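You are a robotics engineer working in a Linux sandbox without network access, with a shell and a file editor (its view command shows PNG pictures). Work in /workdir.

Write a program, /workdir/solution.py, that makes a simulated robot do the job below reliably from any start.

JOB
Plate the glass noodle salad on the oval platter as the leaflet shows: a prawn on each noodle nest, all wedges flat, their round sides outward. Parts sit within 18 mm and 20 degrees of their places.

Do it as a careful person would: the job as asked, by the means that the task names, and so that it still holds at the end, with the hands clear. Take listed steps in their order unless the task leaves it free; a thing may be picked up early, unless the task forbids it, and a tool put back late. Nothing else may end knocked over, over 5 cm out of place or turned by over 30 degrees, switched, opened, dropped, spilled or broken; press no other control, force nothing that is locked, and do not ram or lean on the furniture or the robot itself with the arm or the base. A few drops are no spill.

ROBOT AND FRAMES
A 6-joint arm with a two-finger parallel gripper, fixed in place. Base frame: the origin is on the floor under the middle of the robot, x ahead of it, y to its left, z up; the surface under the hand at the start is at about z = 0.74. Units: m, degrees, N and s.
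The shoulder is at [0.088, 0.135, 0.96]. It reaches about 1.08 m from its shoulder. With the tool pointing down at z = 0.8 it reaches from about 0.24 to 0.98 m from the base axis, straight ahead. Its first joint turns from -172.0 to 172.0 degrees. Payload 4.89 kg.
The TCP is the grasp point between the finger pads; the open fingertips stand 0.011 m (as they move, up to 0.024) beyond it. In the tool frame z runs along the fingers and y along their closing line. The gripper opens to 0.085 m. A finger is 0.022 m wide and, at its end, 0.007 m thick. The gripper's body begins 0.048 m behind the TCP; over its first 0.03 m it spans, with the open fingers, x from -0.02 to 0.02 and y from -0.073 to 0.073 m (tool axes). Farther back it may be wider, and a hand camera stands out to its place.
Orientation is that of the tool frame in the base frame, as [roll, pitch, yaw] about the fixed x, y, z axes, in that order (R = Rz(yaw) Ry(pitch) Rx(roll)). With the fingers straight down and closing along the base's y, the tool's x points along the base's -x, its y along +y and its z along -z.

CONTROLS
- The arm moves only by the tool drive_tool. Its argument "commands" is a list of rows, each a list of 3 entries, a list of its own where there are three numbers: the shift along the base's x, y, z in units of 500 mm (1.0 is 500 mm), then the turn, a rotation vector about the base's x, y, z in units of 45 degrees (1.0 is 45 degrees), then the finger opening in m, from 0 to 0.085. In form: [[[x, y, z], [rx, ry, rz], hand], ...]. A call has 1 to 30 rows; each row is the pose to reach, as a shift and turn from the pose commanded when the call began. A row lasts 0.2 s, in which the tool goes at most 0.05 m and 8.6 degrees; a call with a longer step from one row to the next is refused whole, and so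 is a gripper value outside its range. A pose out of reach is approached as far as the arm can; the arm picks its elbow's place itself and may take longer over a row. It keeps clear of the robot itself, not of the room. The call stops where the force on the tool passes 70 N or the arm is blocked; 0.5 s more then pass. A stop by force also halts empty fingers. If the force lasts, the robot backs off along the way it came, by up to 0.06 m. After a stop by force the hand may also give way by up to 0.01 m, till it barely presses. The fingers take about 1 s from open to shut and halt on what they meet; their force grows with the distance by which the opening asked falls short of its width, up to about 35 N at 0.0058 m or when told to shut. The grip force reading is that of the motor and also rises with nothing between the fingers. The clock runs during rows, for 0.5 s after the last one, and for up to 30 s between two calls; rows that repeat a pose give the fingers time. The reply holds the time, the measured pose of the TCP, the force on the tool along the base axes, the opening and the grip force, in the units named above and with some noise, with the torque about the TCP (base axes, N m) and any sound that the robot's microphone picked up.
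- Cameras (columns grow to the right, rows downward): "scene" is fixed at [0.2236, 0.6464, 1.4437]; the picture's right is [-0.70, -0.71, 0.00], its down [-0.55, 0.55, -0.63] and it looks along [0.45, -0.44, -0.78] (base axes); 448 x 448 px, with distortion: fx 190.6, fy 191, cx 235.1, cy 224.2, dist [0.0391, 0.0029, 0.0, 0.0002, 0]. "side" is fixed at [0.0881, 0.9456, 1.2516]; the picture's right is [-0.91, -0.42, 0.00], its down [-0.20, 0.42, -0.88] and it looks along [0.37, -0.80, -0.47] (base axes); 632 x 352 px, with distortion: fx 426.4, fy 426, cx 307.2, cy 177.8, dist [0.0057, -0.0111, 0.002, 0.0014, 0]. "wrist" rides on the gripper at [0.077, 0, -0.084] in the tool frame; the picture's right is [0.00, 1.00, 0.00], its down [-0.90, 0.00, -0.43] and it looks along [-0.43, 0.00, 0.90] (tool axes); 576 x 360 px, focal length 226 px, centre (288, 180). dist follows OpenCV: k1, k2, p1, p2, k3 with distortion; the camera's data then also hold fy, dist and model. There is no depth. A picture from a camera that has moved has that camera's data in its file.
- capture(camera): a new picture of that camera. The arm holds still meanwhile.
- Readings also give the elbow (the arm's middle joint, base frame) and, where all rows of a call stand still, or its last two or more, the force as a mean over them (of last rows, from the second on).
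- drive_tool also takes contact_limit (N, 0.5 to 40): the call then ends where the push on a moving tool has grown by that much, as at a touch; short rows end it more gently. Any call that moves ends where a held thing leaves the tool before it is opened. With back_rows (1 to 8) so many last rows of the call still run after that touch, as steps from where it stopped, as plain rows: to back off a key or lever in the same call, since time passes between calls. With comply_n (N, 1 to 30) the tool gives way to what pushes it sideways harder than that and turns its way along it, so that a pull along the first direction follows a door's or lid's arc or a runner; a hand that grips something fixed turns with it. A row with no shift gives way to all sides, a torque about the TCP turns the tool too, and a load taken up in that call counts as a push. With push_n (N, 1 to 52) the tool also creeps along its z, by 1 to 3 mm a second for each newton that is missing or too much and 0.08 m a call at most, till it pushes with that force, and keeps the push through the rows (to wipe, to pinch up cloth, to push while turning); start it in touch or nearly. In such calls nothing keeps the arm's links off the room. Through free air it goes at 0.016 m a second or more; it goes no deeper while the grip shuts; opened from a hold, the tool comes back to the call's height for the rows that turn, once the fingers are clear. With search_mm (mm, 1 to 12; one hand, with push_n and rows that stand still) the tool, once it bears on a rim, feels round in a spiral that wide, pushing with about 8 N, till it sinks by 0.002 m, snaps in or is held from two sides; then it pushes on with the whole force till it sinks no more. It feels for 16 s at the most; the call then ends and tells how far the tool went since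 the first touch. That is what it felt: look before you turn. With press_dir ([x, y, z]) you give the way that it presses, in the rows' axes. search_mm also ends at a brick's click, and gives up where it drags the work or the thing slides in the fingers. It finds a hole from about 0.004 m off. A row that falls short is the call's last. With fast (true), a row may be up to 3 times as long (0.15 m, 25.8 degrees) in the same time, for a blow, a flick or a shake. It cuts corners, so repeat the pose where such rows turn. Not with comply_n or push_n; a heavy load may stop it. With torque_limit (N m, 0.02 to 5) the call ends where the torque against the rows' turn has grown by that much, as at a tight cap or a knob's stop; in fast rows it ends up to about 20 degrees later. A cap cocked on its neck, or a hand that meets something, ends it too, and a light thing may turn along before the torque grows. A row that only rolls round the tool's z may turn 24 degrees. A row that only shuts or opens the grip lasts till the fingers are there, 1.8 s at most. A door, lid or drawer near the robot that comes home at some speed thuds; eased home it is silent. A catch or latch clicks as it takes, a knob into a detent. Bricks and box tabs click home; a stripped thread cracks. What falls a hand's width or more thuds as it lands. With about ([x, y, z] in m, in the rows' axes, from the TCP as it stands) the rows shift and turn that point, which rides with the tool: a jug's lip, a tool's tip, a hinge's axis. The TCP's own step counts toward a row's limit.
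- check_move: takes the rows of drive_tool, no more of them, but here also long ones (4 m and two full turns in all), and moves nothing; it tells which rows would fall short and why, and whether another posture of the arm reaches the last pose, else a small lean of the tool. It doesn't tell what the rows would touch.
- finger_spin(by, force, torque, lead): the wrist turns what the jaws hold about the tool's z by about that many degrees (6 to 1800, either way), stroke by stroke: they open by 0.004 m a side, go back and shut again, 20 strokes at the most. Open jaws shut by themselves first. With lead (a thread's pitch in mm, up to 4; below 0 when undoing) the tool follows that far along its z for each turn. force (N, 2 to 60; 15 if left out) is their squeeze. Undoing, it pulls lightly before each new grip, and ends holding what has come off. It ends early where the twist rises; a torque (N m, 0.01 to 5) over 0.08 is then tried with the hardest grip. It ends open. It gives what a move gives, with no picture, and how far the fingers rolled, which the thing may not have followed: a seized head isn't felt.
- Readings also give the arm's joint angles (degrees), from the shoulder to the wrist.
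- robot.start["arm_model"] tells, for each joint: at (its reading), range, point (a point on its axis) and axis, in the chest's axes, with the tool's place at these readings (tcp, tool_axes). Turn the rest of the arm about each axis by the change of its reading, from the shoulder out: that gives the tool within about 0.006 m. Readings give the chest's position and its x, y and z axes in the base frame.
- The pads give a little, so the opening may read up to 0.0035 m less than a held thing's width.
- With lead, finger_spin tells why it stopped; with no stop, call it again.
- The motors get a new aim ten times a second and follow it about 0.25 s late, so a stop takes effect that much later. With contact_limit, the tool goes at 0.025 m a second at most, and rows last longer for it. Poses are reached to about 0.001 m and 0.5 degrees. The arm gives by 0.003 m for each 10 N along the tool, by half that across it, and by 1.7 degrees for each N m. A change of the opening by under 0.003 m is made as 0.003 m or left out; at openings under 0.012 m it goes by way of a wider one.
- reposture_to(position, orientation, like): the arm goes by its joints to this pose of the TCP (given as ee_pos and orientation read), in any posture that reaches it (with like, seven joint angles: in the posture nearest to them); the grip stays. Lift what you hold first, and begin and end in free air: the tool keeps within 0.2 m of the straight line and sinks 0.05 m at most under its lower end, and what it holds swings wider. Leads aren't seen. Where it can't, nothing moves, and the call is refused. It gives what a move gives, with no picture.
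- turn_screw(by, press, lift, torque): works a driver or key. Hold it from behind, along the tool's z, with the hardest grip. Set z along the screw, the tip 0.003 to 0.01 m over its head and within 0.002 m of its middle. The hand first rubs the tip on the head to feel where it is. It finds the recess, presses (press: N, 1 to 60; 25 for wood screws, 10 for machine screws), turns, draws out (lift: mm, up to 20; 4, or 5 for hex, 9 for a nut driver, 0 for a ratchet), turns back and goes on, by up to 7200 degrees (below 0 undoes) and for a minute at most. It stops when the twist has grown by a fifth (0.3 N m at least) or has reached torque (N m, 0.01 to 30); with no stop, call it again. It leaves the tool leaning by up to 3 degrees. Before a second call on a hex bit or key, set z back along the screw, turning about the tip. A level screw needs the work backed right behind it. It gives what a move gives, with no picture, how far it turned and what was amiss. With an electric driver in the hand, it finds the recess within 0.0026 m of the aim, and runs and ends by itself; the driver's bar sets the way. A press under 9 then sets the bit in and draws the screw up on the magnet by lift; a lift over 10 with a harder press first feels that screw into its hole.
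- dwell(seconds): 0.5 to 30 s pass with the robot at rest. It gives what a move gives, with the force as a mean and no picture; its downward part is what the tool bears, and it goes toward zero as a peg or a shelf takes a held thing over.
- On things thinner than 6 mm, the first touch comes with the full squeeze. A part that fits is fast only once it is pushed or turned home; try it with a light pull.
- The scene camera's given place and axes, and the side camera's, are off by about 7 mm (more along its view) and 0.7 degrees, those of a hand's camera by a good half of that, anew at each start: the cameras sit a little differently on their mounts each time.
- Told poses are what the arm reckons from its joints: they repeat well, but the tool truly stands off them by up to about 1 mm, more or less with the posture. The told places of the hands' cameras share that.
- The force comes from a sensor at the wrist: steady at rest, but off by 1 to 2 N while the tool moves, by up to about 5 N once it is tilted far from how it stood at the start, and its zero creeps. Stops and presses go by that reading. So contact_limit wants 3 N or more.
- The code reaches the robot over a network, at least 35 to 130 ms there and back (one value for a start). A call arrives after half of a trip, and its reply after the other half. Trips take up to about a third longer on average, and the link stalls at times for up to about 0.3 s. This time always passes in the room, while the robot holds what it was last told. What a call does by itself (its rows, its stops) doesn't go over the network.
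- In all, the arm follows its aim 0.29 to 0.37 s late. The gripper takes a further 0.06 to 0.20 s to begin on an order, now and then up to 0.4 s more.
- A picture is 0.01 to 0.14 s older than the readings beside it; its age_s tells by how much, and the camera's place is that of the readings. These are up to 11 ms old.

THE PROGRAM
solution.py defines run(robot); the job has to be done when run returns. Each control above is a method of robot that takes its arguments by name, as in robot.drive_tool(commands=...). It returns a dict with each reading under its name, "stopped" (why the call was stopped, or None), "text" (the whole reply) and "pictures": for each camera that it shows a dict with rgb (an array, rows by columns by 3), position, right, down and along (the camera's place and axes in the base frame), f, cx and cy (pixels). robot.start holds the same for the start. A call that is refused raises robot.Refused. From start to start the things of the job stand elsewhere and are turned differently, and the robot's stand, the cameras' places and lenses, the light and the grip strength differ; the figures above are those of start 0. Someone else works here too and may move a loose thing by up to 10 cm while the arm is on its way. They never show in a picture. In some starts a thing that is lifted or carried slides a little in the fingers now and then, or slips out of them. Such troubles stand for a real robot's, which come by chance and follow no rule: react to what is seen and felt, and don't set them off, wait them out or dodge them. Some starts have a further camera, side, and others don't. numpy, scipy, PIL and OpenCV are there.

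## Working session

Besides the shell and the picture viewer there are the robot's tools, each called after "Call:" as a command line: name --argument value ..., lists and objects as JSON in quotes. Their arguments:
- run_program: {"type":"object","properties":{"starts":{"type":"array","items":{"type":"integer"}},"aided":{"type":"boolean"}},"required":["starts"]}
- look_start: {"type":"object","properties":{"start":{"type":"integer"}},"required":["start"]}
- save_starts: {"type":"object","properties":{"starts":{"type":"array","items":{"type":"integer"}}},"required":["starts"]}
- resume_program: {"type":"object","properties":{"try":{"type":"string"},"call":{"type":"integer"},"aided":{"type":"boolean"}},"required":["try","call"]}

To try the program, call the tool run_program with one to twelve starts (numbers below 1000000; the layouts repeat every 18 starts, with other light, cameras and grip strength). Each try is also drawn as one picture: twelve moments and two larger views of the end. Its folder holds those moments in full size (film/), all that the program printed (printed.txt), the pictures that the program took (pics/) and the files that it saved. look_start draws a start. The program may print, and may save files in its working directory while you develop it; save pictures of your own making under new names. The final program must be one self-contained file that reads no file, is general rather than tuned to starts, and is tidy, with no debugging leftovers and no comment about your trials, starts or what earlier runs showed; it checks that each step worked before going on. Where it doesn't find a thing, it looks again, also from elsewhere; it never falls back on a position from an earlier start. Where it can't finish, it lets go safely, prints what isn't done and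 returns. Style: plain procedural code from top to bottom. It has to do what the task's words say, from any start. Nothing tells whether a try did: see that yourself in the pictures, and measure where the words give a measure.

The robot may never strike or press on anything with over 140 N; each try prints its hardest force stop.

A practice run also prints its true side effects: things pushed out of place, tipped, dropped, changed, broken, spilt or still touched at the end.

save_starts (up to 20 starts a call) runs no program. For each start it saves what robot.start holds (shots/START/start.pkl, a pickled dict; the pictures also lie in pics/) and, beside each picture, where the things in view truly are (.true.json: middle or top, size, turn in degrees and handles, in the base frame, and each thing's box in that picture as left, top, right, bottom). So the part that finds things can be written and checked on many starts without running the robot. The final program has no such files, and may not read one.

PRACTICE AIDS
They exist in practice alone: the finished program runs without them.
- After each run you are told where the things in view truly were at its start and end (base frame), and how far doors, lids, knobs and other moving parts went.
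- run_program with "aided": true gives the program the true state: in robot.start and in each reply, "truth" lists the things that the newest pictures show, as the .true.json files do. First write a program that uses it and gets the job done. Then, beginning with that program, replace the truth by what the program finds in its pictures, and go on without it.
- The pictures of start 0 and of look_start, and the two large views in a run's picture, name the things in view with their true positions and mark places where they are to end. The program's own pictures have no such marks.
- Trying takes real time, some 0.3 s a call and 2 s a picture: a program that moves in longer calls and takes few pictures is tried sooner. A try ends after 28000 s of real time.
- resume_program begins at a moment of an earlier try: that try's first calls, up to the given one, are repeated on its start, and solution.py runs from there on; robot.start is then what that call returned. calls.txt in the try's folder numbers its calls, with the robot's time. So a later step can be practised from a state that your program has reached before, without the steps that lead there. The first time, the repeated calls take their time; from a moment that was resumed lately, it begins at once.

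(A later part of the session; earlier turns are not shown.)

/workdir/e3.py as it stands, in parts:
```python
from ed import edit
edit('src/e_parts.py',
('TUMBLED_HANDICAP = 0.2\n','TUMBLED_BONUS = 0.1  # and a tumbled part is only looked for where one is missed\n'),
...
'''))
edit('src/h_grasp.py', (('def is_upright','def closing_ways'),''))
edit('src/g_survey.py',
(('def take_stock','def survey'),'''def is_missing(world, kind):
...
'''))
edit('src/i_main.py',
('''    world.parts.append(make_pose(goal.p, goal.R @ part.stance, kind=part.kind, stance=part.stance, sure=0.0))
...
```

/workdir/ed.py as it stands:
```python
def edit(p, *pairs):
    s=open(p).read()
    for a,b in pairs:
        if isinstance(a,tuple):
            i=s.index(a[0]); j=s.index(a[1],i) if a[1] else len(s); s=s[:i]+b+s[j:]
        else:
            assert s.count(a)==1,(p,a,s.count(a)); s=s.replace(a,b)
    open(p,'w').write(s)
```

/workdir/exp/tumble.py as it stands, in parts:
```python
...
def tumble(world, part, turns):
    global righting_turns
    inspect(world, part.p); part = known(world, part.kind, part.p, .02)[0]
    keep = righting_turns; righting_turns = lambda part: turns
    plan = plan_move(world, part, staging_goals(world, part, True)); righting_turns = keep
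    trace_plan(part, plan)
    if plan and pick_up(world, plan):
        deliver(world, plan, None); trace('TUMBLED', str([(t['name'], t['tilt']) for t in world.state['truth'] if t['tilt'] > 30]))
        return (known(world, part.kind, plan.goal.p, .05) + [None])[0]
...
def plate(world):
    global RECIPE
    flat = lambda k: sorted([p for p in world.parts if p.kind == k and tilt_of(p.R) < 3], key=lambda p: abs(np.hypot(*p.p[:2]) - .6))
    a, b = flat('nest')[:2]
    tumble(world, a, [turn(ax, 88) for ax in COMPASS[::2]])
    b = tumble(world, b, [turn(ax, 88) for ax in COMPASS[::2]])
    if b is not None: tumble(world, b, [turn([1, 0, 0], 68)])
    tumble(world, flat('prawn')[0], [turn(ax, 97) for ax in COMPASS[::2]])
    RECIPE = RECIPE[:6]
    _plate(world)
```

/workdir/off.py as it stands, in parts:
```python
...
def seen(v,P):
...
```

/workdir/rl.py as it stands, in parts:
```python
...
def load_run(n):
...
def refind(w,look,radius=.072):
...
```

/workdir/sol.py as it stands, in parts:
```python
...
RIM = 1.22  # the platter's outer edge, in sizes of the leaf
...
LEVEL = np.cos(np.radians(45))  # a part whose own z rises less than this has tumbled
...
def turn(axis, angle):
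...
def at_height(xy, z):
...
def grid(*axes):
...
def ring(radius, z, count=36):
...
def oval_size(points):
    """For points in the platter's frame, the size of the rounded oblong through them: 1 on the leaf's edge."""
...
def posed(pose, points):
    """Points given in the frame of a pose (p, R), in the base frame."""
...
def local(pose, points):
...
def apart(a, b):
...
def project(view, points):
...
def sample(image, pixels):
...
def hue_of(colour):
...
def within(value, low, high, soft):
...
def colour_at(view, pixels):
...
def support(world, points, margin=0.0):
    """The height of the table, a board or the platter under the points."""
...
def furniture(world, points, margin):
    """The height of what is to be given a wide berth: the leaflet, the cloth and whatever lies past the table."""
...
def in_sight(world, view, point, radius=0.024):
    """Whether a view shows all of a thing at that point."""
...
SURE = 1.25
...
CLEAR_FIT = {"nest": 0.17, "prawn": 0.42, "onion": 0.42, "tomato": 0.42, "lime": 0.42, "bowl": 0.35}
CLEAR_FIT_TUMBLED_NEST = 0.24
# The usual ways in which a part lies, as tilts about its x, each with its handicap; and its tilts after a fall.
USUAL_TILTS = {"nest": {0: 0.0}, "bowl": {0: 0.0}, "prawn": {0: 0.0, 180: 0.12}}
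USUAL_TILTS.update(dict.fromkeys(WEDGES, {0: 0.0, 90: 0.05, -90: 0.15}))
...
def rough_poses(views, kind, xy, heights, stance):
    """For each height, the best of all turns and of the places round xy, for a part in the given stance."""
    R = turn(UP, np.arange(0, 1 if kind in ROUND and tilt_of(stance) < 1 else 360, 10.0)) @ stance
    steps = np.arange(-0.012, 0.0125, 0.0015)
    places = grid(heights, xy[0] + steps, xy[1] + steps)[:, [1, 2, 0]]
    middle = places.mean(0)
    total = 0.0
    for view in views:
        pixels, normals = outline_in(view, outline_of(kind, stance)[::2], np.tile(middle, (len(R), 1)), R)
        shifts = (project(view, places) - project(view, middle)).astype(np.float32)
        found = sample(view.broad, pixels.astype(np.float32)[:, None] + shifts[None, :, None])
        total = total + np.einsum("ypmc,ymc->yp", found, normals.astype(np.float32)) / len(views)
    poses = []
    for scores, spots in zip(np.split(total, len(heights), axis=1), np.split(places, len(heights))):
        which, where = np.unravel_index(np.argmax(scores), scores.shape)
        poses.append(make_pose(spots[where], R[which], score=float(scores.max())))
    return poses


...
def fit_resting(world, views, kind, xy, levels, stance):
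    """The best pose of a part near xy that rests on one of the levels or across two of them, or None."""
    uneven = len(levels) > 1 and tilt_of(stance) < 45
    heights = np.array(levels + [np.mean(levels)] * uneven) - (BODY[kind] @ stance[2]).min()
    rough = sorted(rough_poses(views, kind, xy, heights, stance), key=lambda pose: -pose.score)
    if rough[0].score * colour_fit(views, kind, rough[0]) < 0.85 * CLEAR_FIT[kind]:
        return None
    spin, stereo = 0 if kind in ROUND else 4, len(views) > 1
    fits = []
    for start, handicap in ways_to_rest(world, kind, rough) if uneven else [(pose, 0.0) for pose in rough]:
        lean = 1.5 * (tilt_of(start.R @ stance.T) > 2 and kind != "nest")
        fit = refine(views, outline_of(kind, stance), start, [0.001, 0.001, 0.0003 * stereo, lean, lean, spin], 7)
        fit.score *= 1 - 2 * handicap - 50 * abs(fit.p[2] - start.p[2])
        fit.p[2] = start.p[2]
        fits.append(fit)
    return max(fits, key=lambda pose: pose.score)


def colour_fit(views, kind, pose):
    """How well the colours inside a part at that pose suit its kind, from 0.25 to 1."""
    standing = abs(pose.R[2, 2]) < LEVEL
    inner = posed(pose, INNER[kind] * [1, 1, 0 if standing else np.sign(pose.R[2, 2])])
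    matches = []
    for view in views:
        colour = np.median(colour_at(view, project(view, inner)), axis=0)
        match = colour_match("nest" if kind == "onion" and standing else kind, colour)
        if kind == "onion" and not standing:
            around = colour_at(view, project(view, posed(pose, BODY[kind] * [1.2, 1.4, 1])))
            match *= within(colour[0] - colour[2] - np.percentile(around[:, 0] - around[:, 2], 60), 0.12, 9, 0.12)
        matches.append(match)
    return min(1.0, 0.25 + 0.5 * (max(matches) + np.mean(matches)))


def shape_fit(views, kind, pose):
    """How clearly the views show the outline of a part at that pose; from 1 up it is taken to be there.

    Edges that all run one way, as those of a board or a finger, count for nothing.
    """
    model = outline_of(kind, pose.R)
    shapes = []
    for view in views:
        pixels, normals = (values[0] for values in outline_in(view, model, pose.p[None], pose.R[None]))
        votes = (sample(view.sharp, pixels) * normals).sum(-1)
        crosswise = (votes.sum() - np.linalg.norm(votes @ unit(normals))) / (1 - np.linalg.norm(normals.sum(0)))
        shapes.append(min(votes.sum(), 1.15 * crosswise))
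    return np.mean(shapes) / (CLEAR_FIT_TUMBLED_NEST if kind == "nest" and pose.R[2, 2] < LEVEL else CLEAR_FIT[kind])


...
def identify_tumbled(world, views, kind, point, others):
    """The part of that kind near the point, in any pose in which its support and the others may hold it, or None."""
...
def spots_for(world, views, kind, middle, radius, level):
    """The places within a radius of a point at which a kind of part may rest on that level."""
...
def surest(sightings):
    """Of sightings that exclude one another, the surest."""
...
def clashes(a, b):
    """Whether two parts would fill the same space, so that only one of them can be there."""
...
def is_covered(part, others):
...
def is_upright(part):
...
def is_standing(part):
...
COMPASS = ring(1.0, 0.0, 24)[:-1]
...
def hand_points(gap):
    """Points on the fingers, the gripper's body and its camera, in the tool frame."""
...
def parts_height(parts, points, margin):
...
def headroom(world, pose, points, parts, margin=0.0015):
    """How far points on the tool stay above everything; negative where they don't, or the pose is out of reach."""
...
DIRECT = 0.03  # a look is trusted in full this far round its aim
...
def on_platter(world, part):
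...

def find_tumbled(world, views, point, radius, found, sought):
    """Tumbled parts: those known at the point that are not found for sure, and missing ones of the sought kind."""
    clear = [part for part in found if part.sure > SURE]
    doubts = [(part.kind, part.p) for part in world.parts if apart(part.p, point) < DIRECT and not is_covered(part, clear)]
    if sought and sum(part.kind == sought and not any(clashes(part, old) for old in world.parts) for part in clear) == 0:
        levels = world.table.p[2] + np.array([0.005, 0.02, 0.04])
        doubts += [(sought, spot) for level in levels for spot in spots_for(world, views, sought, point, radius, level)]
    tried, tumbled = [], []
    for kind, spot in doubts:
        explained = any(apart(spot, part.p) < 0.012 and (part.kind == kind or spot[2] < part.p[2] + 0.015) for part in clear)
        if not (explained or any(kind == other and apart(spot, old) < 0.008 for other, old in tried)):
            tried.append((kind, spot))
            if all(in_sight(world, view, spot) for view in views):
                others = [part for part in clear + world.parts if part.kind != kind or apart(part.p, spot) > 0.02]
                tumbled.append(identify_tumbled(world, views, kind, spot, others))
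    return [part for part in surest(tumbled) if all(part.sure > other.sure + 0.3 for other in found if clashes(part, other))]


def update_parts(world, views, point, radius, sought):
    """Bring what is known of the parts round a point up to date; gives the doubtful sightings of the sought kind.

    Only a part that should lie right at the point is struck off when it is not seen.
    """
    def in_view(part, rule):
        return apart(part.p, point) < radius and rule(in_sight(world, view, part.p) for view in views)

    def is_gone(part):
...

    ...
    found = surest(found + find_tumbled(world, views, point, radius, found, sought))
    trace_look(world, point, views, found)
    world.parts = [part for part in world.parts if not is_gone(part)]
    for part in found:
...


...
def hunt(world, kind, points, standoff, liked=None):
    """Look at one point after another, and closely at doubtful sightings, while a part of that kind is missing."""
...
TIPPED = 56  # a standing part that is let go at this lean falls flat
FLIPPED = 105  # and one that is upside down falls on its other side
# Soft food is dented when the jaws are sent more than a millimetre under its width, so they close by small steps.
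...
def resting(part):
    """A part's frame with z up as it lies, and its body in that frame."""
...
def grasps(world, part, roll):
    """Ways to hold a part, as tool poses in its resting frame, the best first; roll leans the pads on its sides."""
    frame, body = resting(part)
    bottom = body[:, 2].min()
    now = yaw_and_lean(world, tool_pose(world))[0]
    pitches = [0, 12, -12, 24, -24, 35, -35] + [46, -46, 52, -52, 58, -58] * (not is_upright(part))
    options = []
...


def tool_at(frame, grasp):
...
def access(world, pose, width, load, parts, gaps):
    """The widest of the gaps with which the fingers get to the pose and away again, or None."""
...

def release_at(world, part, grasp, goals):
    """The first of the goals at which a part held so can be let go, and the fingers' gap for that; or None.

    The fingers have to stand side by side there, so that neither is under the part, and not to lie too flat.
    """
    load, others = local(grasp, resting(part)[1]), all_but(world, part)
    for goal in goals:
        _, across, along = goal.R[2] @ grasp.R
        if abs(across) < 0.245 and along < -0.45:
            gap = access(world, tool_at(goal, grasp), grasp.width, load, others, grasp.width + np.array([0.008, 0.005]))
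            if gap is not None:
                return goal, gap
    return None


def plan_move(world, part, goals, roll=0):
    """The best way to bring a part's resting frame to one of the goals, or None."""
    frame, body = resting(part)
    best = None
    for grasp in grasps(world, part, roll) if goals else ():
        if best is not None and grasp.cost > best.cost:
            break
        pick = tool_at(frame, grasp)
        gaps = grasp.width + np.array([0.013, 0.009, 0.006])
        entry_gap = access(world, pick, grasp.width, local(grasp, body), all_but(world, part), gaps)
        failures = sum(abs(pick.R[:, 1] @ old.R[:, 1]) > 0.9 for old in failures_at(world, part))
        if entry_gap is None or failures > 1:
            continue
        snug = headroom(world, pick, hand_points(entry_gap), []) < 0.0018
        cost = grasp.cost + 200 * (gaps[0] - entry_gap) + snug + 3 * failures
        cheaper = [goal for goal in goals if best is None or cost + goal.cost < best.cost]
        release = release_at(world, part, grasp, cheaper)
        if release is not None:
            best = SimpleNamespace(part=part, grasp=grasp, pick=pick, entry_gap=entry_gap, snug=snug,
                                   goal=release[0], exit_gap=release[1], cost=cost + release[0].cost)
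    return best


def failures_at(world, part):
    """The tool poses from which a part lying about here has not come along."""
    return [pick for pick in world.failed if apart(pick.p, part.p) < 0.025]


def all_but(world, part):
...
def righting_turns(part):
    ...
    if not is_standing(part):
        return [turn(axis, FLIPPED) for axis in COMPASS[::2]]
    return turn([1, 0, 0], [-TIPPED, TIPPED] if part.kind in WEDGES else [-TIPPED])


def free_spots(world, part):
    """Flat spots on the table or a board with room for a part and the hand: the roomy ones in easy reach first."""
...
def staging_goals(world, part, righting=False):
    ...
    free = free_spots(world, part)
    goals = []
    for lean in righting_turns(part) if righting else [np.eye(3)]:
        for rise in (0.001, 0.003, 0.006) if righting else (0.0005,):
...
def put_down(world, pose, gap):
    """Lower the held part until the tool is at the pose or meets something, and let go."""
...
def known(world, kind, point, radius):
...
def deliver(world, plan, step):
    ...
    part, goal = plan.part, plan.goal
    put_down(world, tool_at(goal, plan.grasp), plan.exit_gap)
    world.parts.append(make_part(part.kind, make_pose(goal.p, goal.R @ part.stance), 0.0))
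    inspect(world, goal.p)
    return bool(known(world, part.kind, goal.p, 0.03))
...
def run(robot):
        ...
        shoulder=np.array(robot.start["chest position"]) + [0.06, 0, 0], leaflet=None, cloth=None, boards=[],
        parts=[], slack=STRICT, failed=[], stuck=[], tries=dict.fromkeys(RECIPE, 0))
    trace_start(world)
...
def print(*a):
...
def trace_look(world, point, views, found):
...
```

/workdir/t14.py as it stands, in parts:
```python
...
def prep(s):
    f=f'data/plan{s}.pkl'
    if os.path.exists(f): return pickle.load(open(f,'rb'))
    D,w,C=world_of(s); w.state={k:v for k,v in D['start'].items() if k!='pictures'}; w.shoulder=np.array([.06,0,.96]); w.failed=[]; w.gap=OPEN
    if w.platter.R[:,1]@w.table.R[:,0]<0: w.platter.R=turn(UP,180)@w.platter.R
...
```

```bash
cd /workdir && export OMP_NUM_THREADS=1 OPENBLAS_NUM_THREADS=1; python - <<'EOF'
from ed import edit
edit('src/e_parts.py',
('USUAL_TILTS = {"nest": {0: 0.0},','USUAL_TILTS = {"nest": {0: 0.0, 180: 0.1},'),
('''    steps = np.arange(-0.012, 0.0125, 0.0015)
''','''    steps = 0.0015 * (np.arange(-16, 17) if kind == "nest" and stance[2, 2] < LEVEL else np.arange(-8, 9))
'''),
('''    if rough[0].score * colour_fit(views, kind, rough[0]) < 0.85 * CLEAR_FIT[kind]:''','''    if rough[0].score * colour_fit(views, kind, rough[0]) < 0.85 * clear_fit(kind, stance):'''),
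('''def colour_fit(views, kind, pose):
    """How well the colours inside a part at that pose suit its kind, from 0.25 to 1."""
''','''def strandedness(view, points):
    """High for the top of a nest, with its pale strands, and low for its smooth, deep yellow underside."""
    pixels = project(view, points)
    strength = hue_of(np.median(colour_at(view, pixels), axis=0))[1]
    return np.median(np.linalg.norm(sample(view.broad, pixels), axis=-1)) + 2 * (0.42 - strength)


def colour_fit(views, kind, pose):
    """How well the colours inside a part at that pose suit its kind, from 0.25 to 1."""
'''),
('''        matches.append(match)
    return min(1.0, 0.25 + 0.5 * (max(matches) + np.mean(matches)))
''','''        matches.append(match)
    face = 1.0
    if kind == "nest" and not standing:
        strands = np.mean([strandedness(view, inner) for view in views])
        face = within(strands, 0.22, 9, 0.1) if is_upright(pose) else within(strands, -9, 0.18, 0.1)
    return min(1.0, 0.25 + 0.5 * face * (max(matches) + np.mean(matches)))


def clear_fit(kind, R):
    return CLEAR_FIT_TUMBLED_NEST if kind == "nest" and R[2, 2] < LEVEL else CLEAR_FIT[kind]
'''),
('    standing = abs(pose.R[2, 2]) < LEVEL\n','    standing = is_standing(pose)\n'),
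('''    return np.mean(shapes) / (CLEAR_FIT_TUMBLED_NEST if kind == "nest" and pose.R[2, 2] < LEVEL else CLEAR_FIT[kind])''','''    return np.mean(shapes) / clear_fit(kind, pose.R)'''))
edit('src/g_survey.py',
('''    trace_look(world''','''    found = [part for part in found if not in_view(part, all) or shape_fit(views[-1:], part.kind, part) > 0.5]
    trace_look(world'''),
('''    Only a part that should lie right at the point is struck off when it is not seen.
''','''    A part has to show in the newest view, and only one that should lie right at the point is struck off if it doesn't.
'''))
edit('src/h_grasp.py',
('FLIPPED = 105  # and one that is upside down falls on its other side','FLIPPED = {"prawn": 110, "nest": 122}  # and one that is upside down falls on its other side'),
('turn(axis, FLIPPED) for','turn(axis, FLIPPED[part.kind]) for'),
('[46, -46, 52, -52, 58, -58] * (not is_upright(part))','[46, -46, 51, -51, 60, -60, 71, -71] * (not is_upright(part))'),
('along < -0.45','along < -0.3'))
EOF
cat src/*.py > sol.py; python t17.py runs/015_start4 runs/015_start8; python - <<'EOF'
import sys; sys.argv=['x']
from rl import *
for d,i in (('015_start4',2),('015_start8',1)):
    w,L=load_run('runs/'+d); V,F=refind(w,L[i]); print([(f.kind,f.p.round(3),round(f.R[2,2],2),round(f.sure,2)) for f in F],[t['centre'] for t in L[i][2] if t['tilt']>90])
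EOF
sed -i "s/for kind,tilt in \[.*\]:/for kind,tilt in eval(sys.argv[2]):/" t40.py;  (timeout 500 python t40.py 1 "[('nest',180),('prawn',180)]" > o1.txt 2>&1 & timeout 500 python t40.py 2 "[('nest',180),('prawn',180)]" > o2.txt 2>&1; wait); cat o1.txt o2.txt
```

```text
time/look 0.5931559085845948
('false', 'runs/015_start4', 0, 0.0010441371203756588, ['nest', array([0.601, 0.289, 0.763]), np.float64(1.13)])
nest 3 med [ 0.7 -0.4 -0.1  0.   0.   1.5] sd [0.6 0.1 0.  0.  0.  0.1] sure pct [1.45 1.47 1.54]
[('nest', array([0.409, 0.273, 0.753]), np.float64(-1.0), np.float64(1.45))] [[0.408, 0.273, 0.753]]
[('nest', array([ 0.556, -0.097,  0.763]), np.float64(-1.0), np.float64(1.73))] [[0.556, -0.097, 0.763]]
nest 180 c2 w52 0>0 t180 42s | c10 w52 51>71 t58 18s | c10 w52 51>71 t58 20s | c11 w52 51>71 t58 22s
prawn 180 c9 w40 46>64 t70 11s | c11 w40 60>50 t70 8s | c11 w40 46>64 t70 13s | c2 w40 0>0 t180 13s
nest 180 c14 w52 51>72 t58 47s | c2 w52 0>0 t180 45s | c10 w52 51>71 t58 20s | c10 w52 51>71 t58 16s
prawn 180 c10 w40 46>64 t70 11s | c14 w41 60>52 t70 20s | c12 w40 60>52 t70 8s | c10 w40 46>64 t70 13s
```

```bash
cd /workdir && python - <<'EOF'
from ed import edit
edit('exp/tumble.py',("    tumble(world, a, [turn(ax, 88) for ax in COMPASS[::2]])\n","    tumble(world, a, [turn(ax, 91) for ax in COMPASS[::2]])\n"),
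("    if b is not None: tumble(world, b, [turn([1, 0, 0], 68)])\n",""),
("part = known(world, part.kind, part.p, .02)[0]","hunt(world, part.kind, [part.p], .2); part = min(known(world, part.kind, part.p, 9), key=lambda q: apart(q.p, part.p))"),
("turn(ax, 97)","turn(ax, 104)"))
EOF
cat sol.py exp/tumble.py > solution.py
```

```text
(no output)
```

Call:
run_program --starts '[4,8]' --aided true

```text
start 4: the program ran to its end; ended at 4515 s after 1772 calls; force stops 0; side effects: none; picture: runs/016_start4/film.png
truly, at the start (base frame, m): oval platter middle [0.413, 0.453, 0.751], turned -42.0 degrees; glass noodle nest middle [0.341, 0.256, 0.753], turned 8.0 degrees; prawn middle [0.499, 0.076, 0.747], turned 98.0 degrees; glass noodle nest middle [0.601, 0.288, 0.763], turned -35.0 degrees; prawn middle [0.633, 0.194, 0.757], turned -45.0 degrees; glass noodle nest middle [0.805, 0.267, 0.76], turned -143.0 degrees; prawn middle [0.645, 0.023, 0.747], turned -77.0 degrees; tomato wedge middle [0.278, 0.322, 0.746], turned -170.0 degrees; onion wedge middle [0.052, 0.618, 0.756], turned 35.0 degrees; tomato wedge middle [0.192, 0.588, 0.756], turned -62.0 degrees; onion wedge middle [0.129, 0.652, 0.756], turned -45.0 degrees; tomato wedge middle [0.246, 0.642, 0.756], turned -28.0 degrees; onion wedge middle [0.195, 0.672, 0.756], turned 54.0 degrees; tomato wedge middle [0.468, 0.626, 0.746], turned 116.0 degrees; onion wedge middle [0.418, 0.671, 0.746], turned -8.0 degrees; lime wedge middle [0.707, 0.163, 0.756], turned -62.0 degrees
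truly, at the end (base frame, m): oval platter middle [0.413, 0.453, 0.751], turned -42.0 degrees; glass noodle nest middle [0.381, 0.264, 0.753], turned 116.0 degrees; prawn middle [0.499, 0.076, 0.747], turned 98.0 degrees; glass noodle nest middle [0.633, 0.284, 0.775], turned -120.0 degrees; prawn middle [0.633, 0.194, 0.757], turned -45.0 degrees; glass noodle nest middle [0.805, 0.267, 0.76], turned -143.0 degrees; prawn middle [0.608, 0.064, 0.757], turned 133.0 degrees; tomato wedge middle [0.278, 0.322, 0.746], turned -170.0 degrees; onion wedge middle [0.052, 0.618, 0.756], turned 35.0 degrees; tomato wedge middle [0.192, 0.588, 0.756], turned -62.0 degrees; onion wedge middle [0.129, 0.652, 0.756], turned -45.0 degrees; tomato wedge middle [0.246, 0.642, 0.756], turned -28.0 degrees; onion wedge middle [0.195, 0.672, 0.756], turned 54.0 degrees; tomato wedge middle [0.468, 0.626, 0.746], turned 116.0 degrees; onion wedge middle [0.418, 0.671, 0.746], turned -8.0 degrees; lime wedge middle [0.707, 0.163, 0.756], turned -62.0 degrees
. time 4514.9 real 5950
Not done: the nest at (-0.058, 0.0) on the platter.
Not done: the nest at (0.0, 0.0) on the platter.
Not done: the nest at (0.058, 0.0) on the platter.
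Not done: the prawn at (0.058, 0.0) on the platter.
Not done: the prawn at (0.0, 0.0) on the platter.
Not done: the prawn at (-0.058, 0.0) on the platter.

start 8: the program ran to its end; ended at 832 s after 463 calls; force stops 0; side effects: none; picture: runs/016_start8/film.png
truly, at the start (base frame, m): oval platter middle [0.545, 0.116, 0.751], turned -91.0 degrees; glass noodle nest middle [0.32, 0.156, 0.753], turned 58.0 degrees; prawn middle [0.465, -0.339, 0.747], turned 77.0 degrees; glass noodle nest middle [0.49, -0.13, 0.763], turned -107.0 degrees; prawn middle [0.485, -0.21, 0.757], turned -90.0 degrees; glass noodle nest middle [0.361, -0.134, 0.763], turned 100.0 degrees; prawn middle [0.674, -0.219, 0.747], turned 6.0 degrees; tomato wedge middle [0.655, 0.497, 0.754], turned 7.0 degrees; onion wedge middle [0.389, 0.504, 0.756], turned -143.0 degrees; tomato wedge middle [0.452, 0.38, 0.756], turned -107.0 degrees; onion wedge middle [0.452, 0.47, 0.756], turned -90.0 degrees; tomato wedge middle [0.528, 0.38, 0.756], turned -73.0 degrees; onion wedge middle [0.501, 0.47, 0.756], turned -137.0 degrees; tomato wedge middle [0.496, 0.593, 0.746], turned 168.0 degrees; onion wedge middle [0.723, 0.481, 0.746], turned -120.0 degrees; lime wedge middle [0.484, -0.29, 0.756], turned -7.0 degrees
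truly, at the end (base frame, m): oval platter middle [0.545, 0.116, 0.751], turned -91.0 degrees; glass noodle nest middle [0.547, 0.173, 0.759], turned 57.0 degrees; prawn middle [0.547, 0.173, 0.779], turned -92.0 degrees; glass noodle nest middle [0.546, 0.116, 0.759], turned 108.0 degrees; prawn middle [0.546, 0.058, 0.779], turned -12.0 degrees; glass noodle nest middle [0.546, 0.059, 0.759], turned 37.0 degrees; prawn middle [0.545, 0.116, 0.779], turned -52.0 degrees; tomato wedge middle [0.655, 0.497, 0.754], turned 7.0 degrees; onion wedge middle [0.389, 0.504, 0.756], turned -143.0 degrees; tomato wedge middle [0.452, 0.38, 0.756], turned -107.0 degrees; onion wedge middle [0.452, 0.47, 0.756], turned -90.0 degrees; tomato wedge middle [0.528, 0.38, 0.756], turned -73.0 degrees; onion wedge middle [0.501, 0.47, 0.756], turned -137.0 degrees; tomato wedge middle [0.496, 0.593, 0.746], turned 168.0 degrees; onion wedge middle [0.723, 0.481, 0.746], turned -120.0 degrees; lime wedge middle [0.484, -0.29, 0.756], turned -7.0 degrees
. time 832.0 real 919
```

```bash
cd /workdir; grep -v "^. grip" runs/016_start4/trace.txt | tail -n +6 | head -60 | cut -c1-330
```

```text
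. look0 nest[602, 289, 763] y0 t0 s1.98 err[1, 1, 0],0,t0
. plan nest cost 5.0 width 0.0520 entry 0.0650 snug False lean 24 rel [-0.0042, -0.0073, 0.0153] goal [0.636, 0.2863, 0.7768] STAGE
. down None [0.4271, -0.3576, -0.2114] [-0.1, 1.4, 0.0]
. held nest None f0.9 true [0.3, -0.2, 0.6] y-36 t0
. held nest None f1.5 true [0.5, -0.1, 0.2] y1 t91
. placed [-0.1885, 0.216, 0.3168] None [-0.8, 2.5, -1.7] 1.6
. look1 nest[634, 284, 775] y60 t90 s1.71 err[1, 0, 0],-0,t90
. TUMBLED [('glass noodle nest', 90)]
. look2 nest[341, 256, 753] y0 t0 s1.72 err[0, 0, 0],-0,t0
. plan nest cost 4.9 width 0.0520 entry 0.0650 snug False lean 24 rel [-0.0073, 0.0042, 0.0153] goal [0.3602, 0.2859, 0.7669] STAGE
. down None [-0.3209, 0.2119, -0.7114] [0.2, -0.6, 0.7]
. held nest None f2.2 true [-0.6, 0.3, 0.5] y8 t0
. held nest None f2.3 true [-0.1, 0.1, 0.4] y0 t87
. placed [-0.3981, 0.147, 0.3547] None [-0.1, 1.6, -1.4] 2.1
. look3 nest[392, 268, 753] y0 t0F s1.41 err[1, 1, 0],-0,t180
. TUMBLED [('glass noodle nest', 180), ('glass noodle nest', 90)]
. look4 prawn[646, 23, 746] y-75 t0 s1.48 err[1, 0, -1],2,t0 | bowl[713, 51, 752] y0 t0 s1.87
. plan prawn cost 10.5 width 0.0398 entry 0.0528 snug False lean 35 rel [-0.0067, -0.003, 0.02] goal [0.6045, 0.0847, 0.7742] STAGE
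. down None [-0.0648, 0.1346, 0.0367] [0.3, -0.5, 1.4]
. held prawn None f1.3 true [0.1, 0.8, -0.0] y-2 t0
. held prawn None f1.7 true [0.1, 1.1, -0.7] y2 t104
. placed [-0.3608, -0.1569, 0.0592] None [-0.1, 4.0, -0.6] 1.1
. look5 prawn[608, 64, 756] y135 t0F s1.50 err[0, 0, -1],2,t180
. TUMBLED [('glass noodle nest', 180), ('glass noodle nest', 90), ('prawn', 180)]
. step ('nest', -0.058, 0.0, 0) 1 269.9
. look6 nest[392, 268, 753] y0 t0F s1.37 err[1, 1, 0],-0,t180
. plan nest cost 1.9 width 0.0520 entry 0.0650 snug False lean 0 rel [0.0, 0.0, 0.0156] goal [0.3815, 0.2647, 0.7533] STAGE
. down None [-0.3508, -0.1608, 0.38] [-0.3, -0.2, 0.3]
. held nest None f0.5 true [-0.3, 0.2, -0.9] y112 t180
. held nest None f0.8 true [0.2, -0.2, -1.3] y112 t180
. placed [0.7404, 0.08, -0.4] None [-0.3, 0.3, -0.1] 0.9
. look7 nest[383, 265, 753] y0 t0F s1.49 err[1, 0, 0],-0,t180
. step ('nest', -0.058, 0.0, 0) 2 374.4
. look8 nest[383, 265, 753] y0 t0F s1.41 err[1, 0, 0],-0,t180
. plan nest cost 1.9 width 0.0520 entry 0.0650 snug False lean 0 rel [0.0, 0.0, 0.0156] goal [0.3815, 0.2647, 0.7533] STAGE
. down None [0.1166, 0.0673, -0.82] [-0.3, -0.2, 0.2]
. held nest None f1.8 true [0.0, 0.5, 0.8] y113 t180
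. held nest None f1.7 true [0.2, 0.5, 0.5] y113 t179
. placed [-0.4596, -0.22, 0.3] None [-0.4, 0.1, -0.3] 1.6
. look9 nest[382, 265, 753] y0 t0F s1.46 err[1, 1, 0],-0,t180
. step ('nest', -0.058, 0.0, 0) 3 493.2
. look10 nest[381, 265, 753] y0 t0F s1.47 err[0, 1, 0],-0,t180
. plan nest cost 1.9 width 0.0520 entry 0.0650 snug False lean 0 rel [0.0, 0.0, 0.0156] goal [0.3815, 0.2647, 0.7533] STAGE
. down None [-0.4425, -0.0877, -0.32] [-0.2, 0.6, 0.6]
. held nest None f1.5 true [-0.2, 0.2, 0.0] y114 t180
. held nest None f1.4 true [0.2, -0.3, 0.7] y114 t180
. placed [-0.0596, -0.22, -0.0] None [-0.4, 0.5, -0.1] 1.5
. look11 nest[382, 265, 753] y0 t0F s1.59 err[0, 0, 0],-0,t180
. step ('nest', -0.058, 0.0, 0) 4 611.7
. look12 nest[382, 265, 753] y0 t0F s1.45 err[0, 0, 0],-0,t180
. plan nest cost 1.9 width 0.0520 entry 0.0650 snug False lean 0 rel [0.0, 0.0, 0.0156] goal [0.3815, 0.2647, 0.7533] STAGE
. down None [-0.1341, 0.2253, -0.32] [0.1, 0.5, 0.8]
. held nest None f2.0 true [-0.1, -0.3, -1.3] y115 t180
. held nest None f1.8 true [-0.1, 0.5, -0.4] y115 t180
. placed [0.0404, 0.88, -0.3] None [0.1, 0.1, 0.3] 1.2
. look13 nest[382, 265, 753] y0 t0F s1.56 err[0, 0, 0],-0,t180
. step ('nest', -0.058, 0.0, 0) 5 729.5
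. look14 nest[382, 265, 753] y0 t0F s1.47 err[0, 0, 0],-0,t180
. plan nest cost 1.9 width 0.0520 entry 0.0650 snug False lean 0 rel [0.0, 0.0, 0.0156] goal [0.3815, 0.2647, 0.7533] STAGE
. down None [-0.0408, 0.3974, -0.72] [0.0, 0.4, 0.1]
```

```bash
cd /workdir && grep -v "^. grip" runs/016_start8/trace.txt | tail -n +6 | grep -v -E "^. (platter|down|end)" | head -70 | cut -c1-170
```

```text
. look0 nest[487, -129, 763] y0 t0 s1.72 err[-3, 1, 0],0,t0 | prawn[485, -210, 757] y-89 t0 s1.59 err[0, 0, 0],1,t0
. plan nest cost 4.9 width 0.0520 entry 0.0650 snug False lean 24 rel [-0.0084, 0.0, 0.0153] goal [0.5498, -0.1442, 0.7767] STAGE
. held nest None f2.2 true [-2.4, 0.1, 1.1] y-107 t0
. held nest None f1.9 true [-2.6, -0.7, 1.1] y116 t91
. placed [0.3811, -0.0743, 0.2203] None [0.9, -0.2, 2.2] 1.1
. look1 nest[553, -140, 774] y61 t90 s1.43 err[0, 0, -1],-0,t90
. TUMBLED [('glass noodle nest', 90)]
. look2 nest[361, -134, 763] y0 t0 s1.83 err[0, 0, 0],-0,t0
. plan nest cost 5.2 width 0.0520 entry 0.0650 snug False lean 24 rel [0.0, 0.0084, 0.0153] goal [0.3998, -0.1442, 0.7768] STAGE
. held nest None f1.5 true [-0.1, -0.1, -0.6] y100 t0
. held nest None f1.3 true [0.2, -0.0, 0.0] y168 t88
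. placed [-0.144, 0.0963, -0.3767] None [0.7, -0.3, 2.5] 1.6
. look3 nest[397, -181, 763] y0 t0F s1.70 err[0, 1, 0],0,t180
. TUMBLED [('glass noodle nest', 90), ('glass noodle nest', 180)]
. look4 prawn[465, -340, 746] y77 t0 s1.52 err[0, -1, -1],-0,t0 | lime[484, -290, 756] y-6 t0 s1.66 err[0, 0, 0],1,t0
. plan prawn cost 9.3 width 0.0398 entry 0.0528 snug False lean 35 rel [0.0086, 0.0006, 0.02] goal [0.5648, -0.2642, 0.7727] STAGE
. held prawn None f1.3 true [0.1, -1.0, -0.4] y-0 t0
. held prawn None f1.6 true [0.5, -1.3, -0.1] y1 t104
. placed [-0.2068, 0.2944, 0.0639] None [0.1, -0.3, -0.8] 1.8
. look5 prawn[570, -259, 777] y92 t72 s0.74 err[-17, 3, 20],81,t180 | prawn[587, -261, 757] y9 t0F s1.37 err[0, 1, 0],-2,t180
. TUMBLED [('prawn', 180), ('glass noodle nest', 90), ('glass noodle nest', 180)]
. step ('nest', -0.058, 0.0, 0) 1 276.3
. look6 nest[318, 157, 753] y0 t0 s1.57 err[-2, 1, 0],-0,t0
. plan nest cost 1.7 width 0.0520 entry 0.0650 snug False lean 0 rel [-0.0, 0.0, 0.0126] goal [0.5458, 0.1738, 0.7592] 
. held nest None f1.2 true [-1.3, -0.2, 0.0] y58 t0
. held nest None f1.5 true [-1.7, -0.3, -0.7] y58 t0
. placed [-0.2829, -0.4894, -0.3] None [0.2, -0.9, 0.0] 1.8
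. look7 nest[547, 172, 759] y0 t0 s1.57 err[0, -1, 0],-0,t0
. step ('nest', 0.0, 0.0, 0) 1 323.9
. look8 nest[553, -140, 774] y60 t90 s1.34 err[0, 0, -1],-0,t90
. plan nest cost 8.7 width 0.0520 entry 0.0650 snug False lean 0 rel [0.0, -0.006, 0.0136] goal [0.5498, -0.1442, 0.7749] STAGE
. held nest None f1.4 true [-0.2, -0.1, -1.3] y180 t90
. held nest None f1.5 true [-0.7, 0.5, -1.5] y158 t34
. placed [0.1886, 0.3233, 0.8601] None [0.5, -0.4, -1.9] 1.2
. look9 nest[557, -141, 763] y0 t0 s1.96 err[0, -1, 0],-0,t0
. step ('nest', 0.0, 0.0, 0) 2 377.9
. look10 nest[557, -141, 763] y0 t0 s1.90 err[0, -1, 0],-0,t0
. plan nest cost 1.7 width 0.0520 entry 0.0650 snug False lean 0 rel [0.0, 0.0, 0.0126] goal [0.5449, 0.1158, 0.7592] 
. held nest None f1.0 true [0.7, 0.6, -0.0] y94 t0
. held nest None f1.3 true [-0.0, 0.4, -0.6] y94 t0
. placed [0.3264, -0.5965, 0.2] None [0.4, -0.7, -0.2] 1.0
. look11 nest[546, 115, 759] y0 t0 s1.68 err[0, -1, 0],-0,t0 | nest[549, 172, 759] y0 t0 s2.11 err[2, -1, 0],-0,t0
. step ('nest', 0.058, 0.0, 0) 1 419.2
. look12 nest[397, -182, 763] y0 t0F s1.53 err[0, 0, 0],0,t180
. plan nest cost 9.5 width 0.0520 entry 0.0650 snug False lean 51 rel [0.006, 0.0104, 0.0165] goal [0.3998, -0.1892, 0.7799] STAGE
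. held nest None f1.3 true [-0.1, 0.3, 0.1] y-104 t180
. held nest None f1.8 true [0.0, -0.1, -0.5] y78 t58
. placed [-0.1324, 0.6233, -0.343] None [1.1, -1.6, 1.2] 1.4
. look13 nest[384, -201, 768] y-7 t6 s2.28 err[5, 3, 5],-0,t0
. step ('nest', 0.058, 0.0, 0) 2 503.4
. look14 nest[378, -205, 763] y0 t0 s1.96 err[-1, -1, 0],-0,t0
. plan nest cost 1.7 width 0.0520 entry 0.0650 snug False lean 0 rel [0.0, 0.0, 0.0126] goal [0.544, 0.0578, 0.7592] 
. held nest None f1.1 true [2.2, -0.1, -0.1] y23 t0
. held nest None f1.1 true [2.1, 0.7, -0.6] y24 t0
. placed [0.5358, -0.1036, -0.2] None [0.6, -0.5, -1.2] 1.3
. look15 nest[546, 58, 759] y0 t0 s1.74 err[0, -1, 0],-0,t0 | nest[545, 115, 759] y0 t0 s2.06 err[-1, -1, 0],-0,t0
. step ('prawn', 0.058, 0.0, 80) 1 552.3
. look16 prawn[485, -210, 757] y-89 t0 s1.58 err[0, 0, 0],1,t0
. plan prawn cost 2.1 width 0.0398 entry 0.0528 snug False lean 0 rel [-0.0005, 0.0006, 0.0178] goal [0.5448, 0.0581, 0.7787] 
. held prawn None f0.9 true [-0.2, 1.0, 0.2] y-1 t0
. held prawn None f1.0 true [0.3, 0.3, -0.1] y-0 t1
. placed [0.9416, -0.257, -0.1467] None [-0.1, -0.4, 0.7] 0.7
. look17 prawn[545, 58, 779] y-11 t0 s1.61 err[-1, 0, 0],1,t0 | nest[545, 115, 759] y0 t0 s1.53 err[-1, -1, 0],-0,t0
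. step ('prawn', 0.0, 0.0, 40) 1 605.9
. look18 prawn[674, -219, 746] y7 t0 s1.44 err[0, 0, -1],1,t0
. plan prawn cost 2.1 width 0.0398 entry 0.0528 snug False lean 0 rel [-0.0005, 0.0006, 0.0178] goal [0.545, 0.1154, 0.7787] 
. held prawn None f0.6 true [0.3, 0.5, -0.3] y-1 t0
. held prawn None f0.5 true [-0.6, 0.5, -0.4] y-1 t1
. placed [0.0456, 0.2512, 0.1] None [0.1, -1.7, 0.0] 0.6
. look19 prawn[545, 115, 779] y-50 t0 s1.53 err[0, -1, 0],2,t0 | nest[546, 172, 759] y0 t0 s2.05 err[-1, -1, 0],-0,t0 | prawn[545, 58, 779] y-17 t0 s1.50 err[-1, 0, 0],-5
```

```bash
cd /workdir && export OMP_NUM_THREADS=1 OPENBLAS_NUM_THREADS=1; python - <<'EOF'
from ed import edit
edit('src/h_grasp.py',
(('def release_at','def failures_at'),'''def release_at(world, part, grasp, goals):
    """The first of the goals at which a part held so can be let go, and the fingers' gap for that; or None."""
    load, others = local(grasp, resting(part)[1]), all_but(world, part)
    for goal in goals:
        gap = access(world, tool_at(goal, grasp), grasp.width, load, others, grasp.width + np.array([0.008, 0.005]))
        if gap is not None:
            return goal, gap
    return None


def plan_move(world, part, goals, roll=0):
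    """The best way to bring a part's resting frame to one of the goals, or None.

    At the goal the fingers have to stand side by side, so that neither is under the part, and not to lie too flat.
    """
    frame, body = resting(part)
    ups, costs = np.array([goal.R[2] for goal in goals]), np.array([goal.cost for goal in goals])
    best = None
    for grasp in grasps(world, part, roll) if goals else ():
        if best is not None and grasp.cost > best.cost:
            break
        pick = tool_at(frame, grasp)
        suited = (np.abs(ups @ grasp.R[:, 1]) < 0.245) & (ups @ grasp.R[:, 2] < -0.3)
        failures = sum(abs(pick.R[:, 1] @ old.R[:, 1]) > 0.9 for old in failures_at(world, part))
        if failures > 1 or not suited.any():
            continue
        gaps = grasp.width + np.array([0.013, 0.009, 0.006])
        entry_gap = access(world, pick, grasp.width, local(grasp, body), all_but(world, part), gaps)
        if entry_gap is None:
            continue
        snug = headroom(world, pick, hand_points(entry_gap), []) < 0.0018
        cost = grasp.cost + 200 * (gaps[0] - entry_gap) + snug + 3 * failures
        suited &= cost + costs < (np.inf if best is None else best.cost)
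        release = release_at(world, part, grasp, [goals[k] for k in np.flatnonzero(suited)])
        if release is not None:
            best = SimpleNamespace(part=part, grasp=grasp, pick=pick, entry_gap=entry_gap, snug=snug,
                                   goal=release[0], exit_gap=release[1], cost=cost + release[0].cost)
    return best


'''),
(('def free_spots','    goals = []\n    for lean'),'''def free_spots(world, part, shunned):
    """Flat spots with room for a part and the hand, away from the shunned ones: roomy ones in easy reach first."""
    spots = posed(world.table, grid(np.arange(world.near + 0.07, 0.25, 0.015), np.arange(-0.5, 0.5, 0.015), [0.0]))
    spots = spots[oval_size(local(world.platter, spots)) > RIM]
    strain = np.abs(np.hypot(spots[:, 0], spots[:, 1]) - 0.62)
    order = np.argsort(np.linalg.norm(spots - part.p, axis=1) + 3 * strain)
    others, free = all_but(world, part), []
    for room, berth, most_strain in ((0.05, 0.08, 0.18), (0.04, 0.05, 0.23), (0.03, 0.03, 0.28)):
        around = np.r_[ring(room / 2, 0.0, 12), ring(room, 0.0, 16)]
        for spot in spots[order[strain[order] < most_strain]]:
            if len(free) < 4 and all(apart(spot, other) > 0.07 for other in free + shunned):
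                levels = support(world, spot + around)
                if (np.ptp(levels) < 1e-4 and not parts_height(others, spot + around, 0.015).any()
                        and not furniture(world, spot + around, berth).any()):
                    free.append(at_height(spot, levels[0]))
    return free


def staging_goals(world, part, righting=False):
    """Poses on free spots from which a part can be gripped anew: righted, or as it lies but on a spot not yet tried."""
    free = free_spots(world, part, [] if righting else world.staged)
'''))
edit('src/g_survey.py',
(('def find_tumbled','def update_parts'),'''def find_tumbled(world, views, point, radius, found, sought):
    """Tumbled parts: those known at the point that are not found for sure, and a missing one of the sought kind."""
    clear = [part for part in found if part.sure > SURE]
    doubts = [(part.kind, part.p) for part in world.parts
              if apart(part.p, point) < DIRECT and not is_covered(part, clear)
              and not any(other.kind == part.kind and apart(other.p, part.p) < DIRECT for other in clear)]
    if sought and all(any(clashes(part, old) for old in world.parts) for part in clear if part.kind == sought):
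        for level in world.table.p[2] + np.array([0.005, 0.02, 0.04]):
            for spot in spots_for(world, views, sought, point, radius, level):
                explained = any(apart(spot, part.p) < 0.012 and spot[2] < part.p[2] + 0.03 for part in clear)
                if not explained and all(kind != sought or apart(spot, other) > 0.008 for kind, other in doubts):
                    doubts.append((sought, spot))
    tumbled = []
    for kind, spot in doubts:
        if all(in_sight(world, view, spot) for view in views):
            others = [part for part in clear + world.parts if part.kind != kind or apart(part.p, spot) > 0.02]
            tumbled.append(identify_tumbled(world, views, kind, spot, others))
    return [part for part in surest(tumbled)
            if all(other.sure < min(SURE, part.sure - 0.3) for other in found if clashes(part, other))]


'''))
edit('src/i_main.py',
('''    put_down(world, tool_at(goal, plan.grasp), plan.exit_gap)
''','''    put_down(world, tool_at(goal, plan.grasp), plan.exit_gap)
    world.staged = [] if on_platter(world, goal) else world.staged[-5:] + [goal.p]
'''),
('failed=[], stuck=[]','failed=[], stuck=[], staged=[]'))
edit('t14.py',("if os.path.exists(f): return pickle.load(open(f,'rb'))","if os.path.exists(f):\n        w=pickle.load(open(f,'rb')); w.staged=[]; return w"))
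EOF
cat src/*.py > sol.py;  (timeout 500 python t40.py 1 "[('nest',180),('prawn',180),('nest',117),('lime',90)]" > o1.txt 2>&1 & timeout 500 python t40.py 2 "[('nest',180),('prawn',180),('onion',90),('prawn',64)]" > o2.txt 2>&1; wait); cat o1.txt o2.txt; python t14.py 0 12 17 | cut -c1-300
```

```text
nest 180 c2 w52 0>0 t180 23s | c10 w52 51>71 t58 2s | c10 w52 51>71 t58 2s | c10 w52 51>71 t58 1s
prawn 180 c9 w40 46>64 t70 1s | c12 w40 60>50 t70 5s | c11 w40 46>64 t70 2s | c2 w40 0>0 t180 5s
nest 117 c8 w52 27>56 t34 0s | c8 w52 27>56 t34 0s | c8 w52 27>56 t34 0s | c9 w52 27>56 t34 0s
lime 90 c10 w38 0>56 t34 0s | c10 w38 0>56 t34 0s | c10 w38 0>56 t146 0s | c10 w38 0>56 t146 0s
nest 180 c14 w52 51>72 t58 23s | c2 w52 0>0 t180 22s | c10 w52 51>71 t58 2s | c10 w52 51>71 t58 2s
prawn 180 c10 w40 46>64 t70 1s | c14 w41 60>52 t70 9s | c12 w40 60>52 t70 2s | c10 w40 46>64 t70 2s
onion 90 c10 w46 0>56 t34 0s | c10 w46 0>56 t146 0s | c10 w46 0>56 t146 0s | c10 w46 0>56 t146 0s
prawn 64 c8 w39 26>56 t34 0s | c8 w39 26>56 t34 0s | c9 w41 26>56 t34 0s | c7 w38 26>56 t34 0s
0 2 only 16 | prawn[ 0.323 -0.123] t21 c8.8 w0.038 lean5 snug0 r2  | STAGEonion[0.317 0.492] t0 c11.1 w0.046 lean12 snug0 r2 
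12 3 onion[-0.001  0.518] t0 c18.5 w0.046 lean12 snug0 r2  | STAGEtomato[0.366 0.841] t0 c4.9 w0.025 lean14 snug0 r2 
17 3 STAGEonion[0.179 0.856] t21 c3.5 w0.021 lean17 snug0 r2  | STAGElime[0.738 0.193] t90 c9.7 w0.038 lean0 snug0 r2 
```

```bash
cd /workdir && cp -r src src_v016 && cat sol.py exp/drops.py > solution.py && python -c "import solution"
```

```text
(no output)
```

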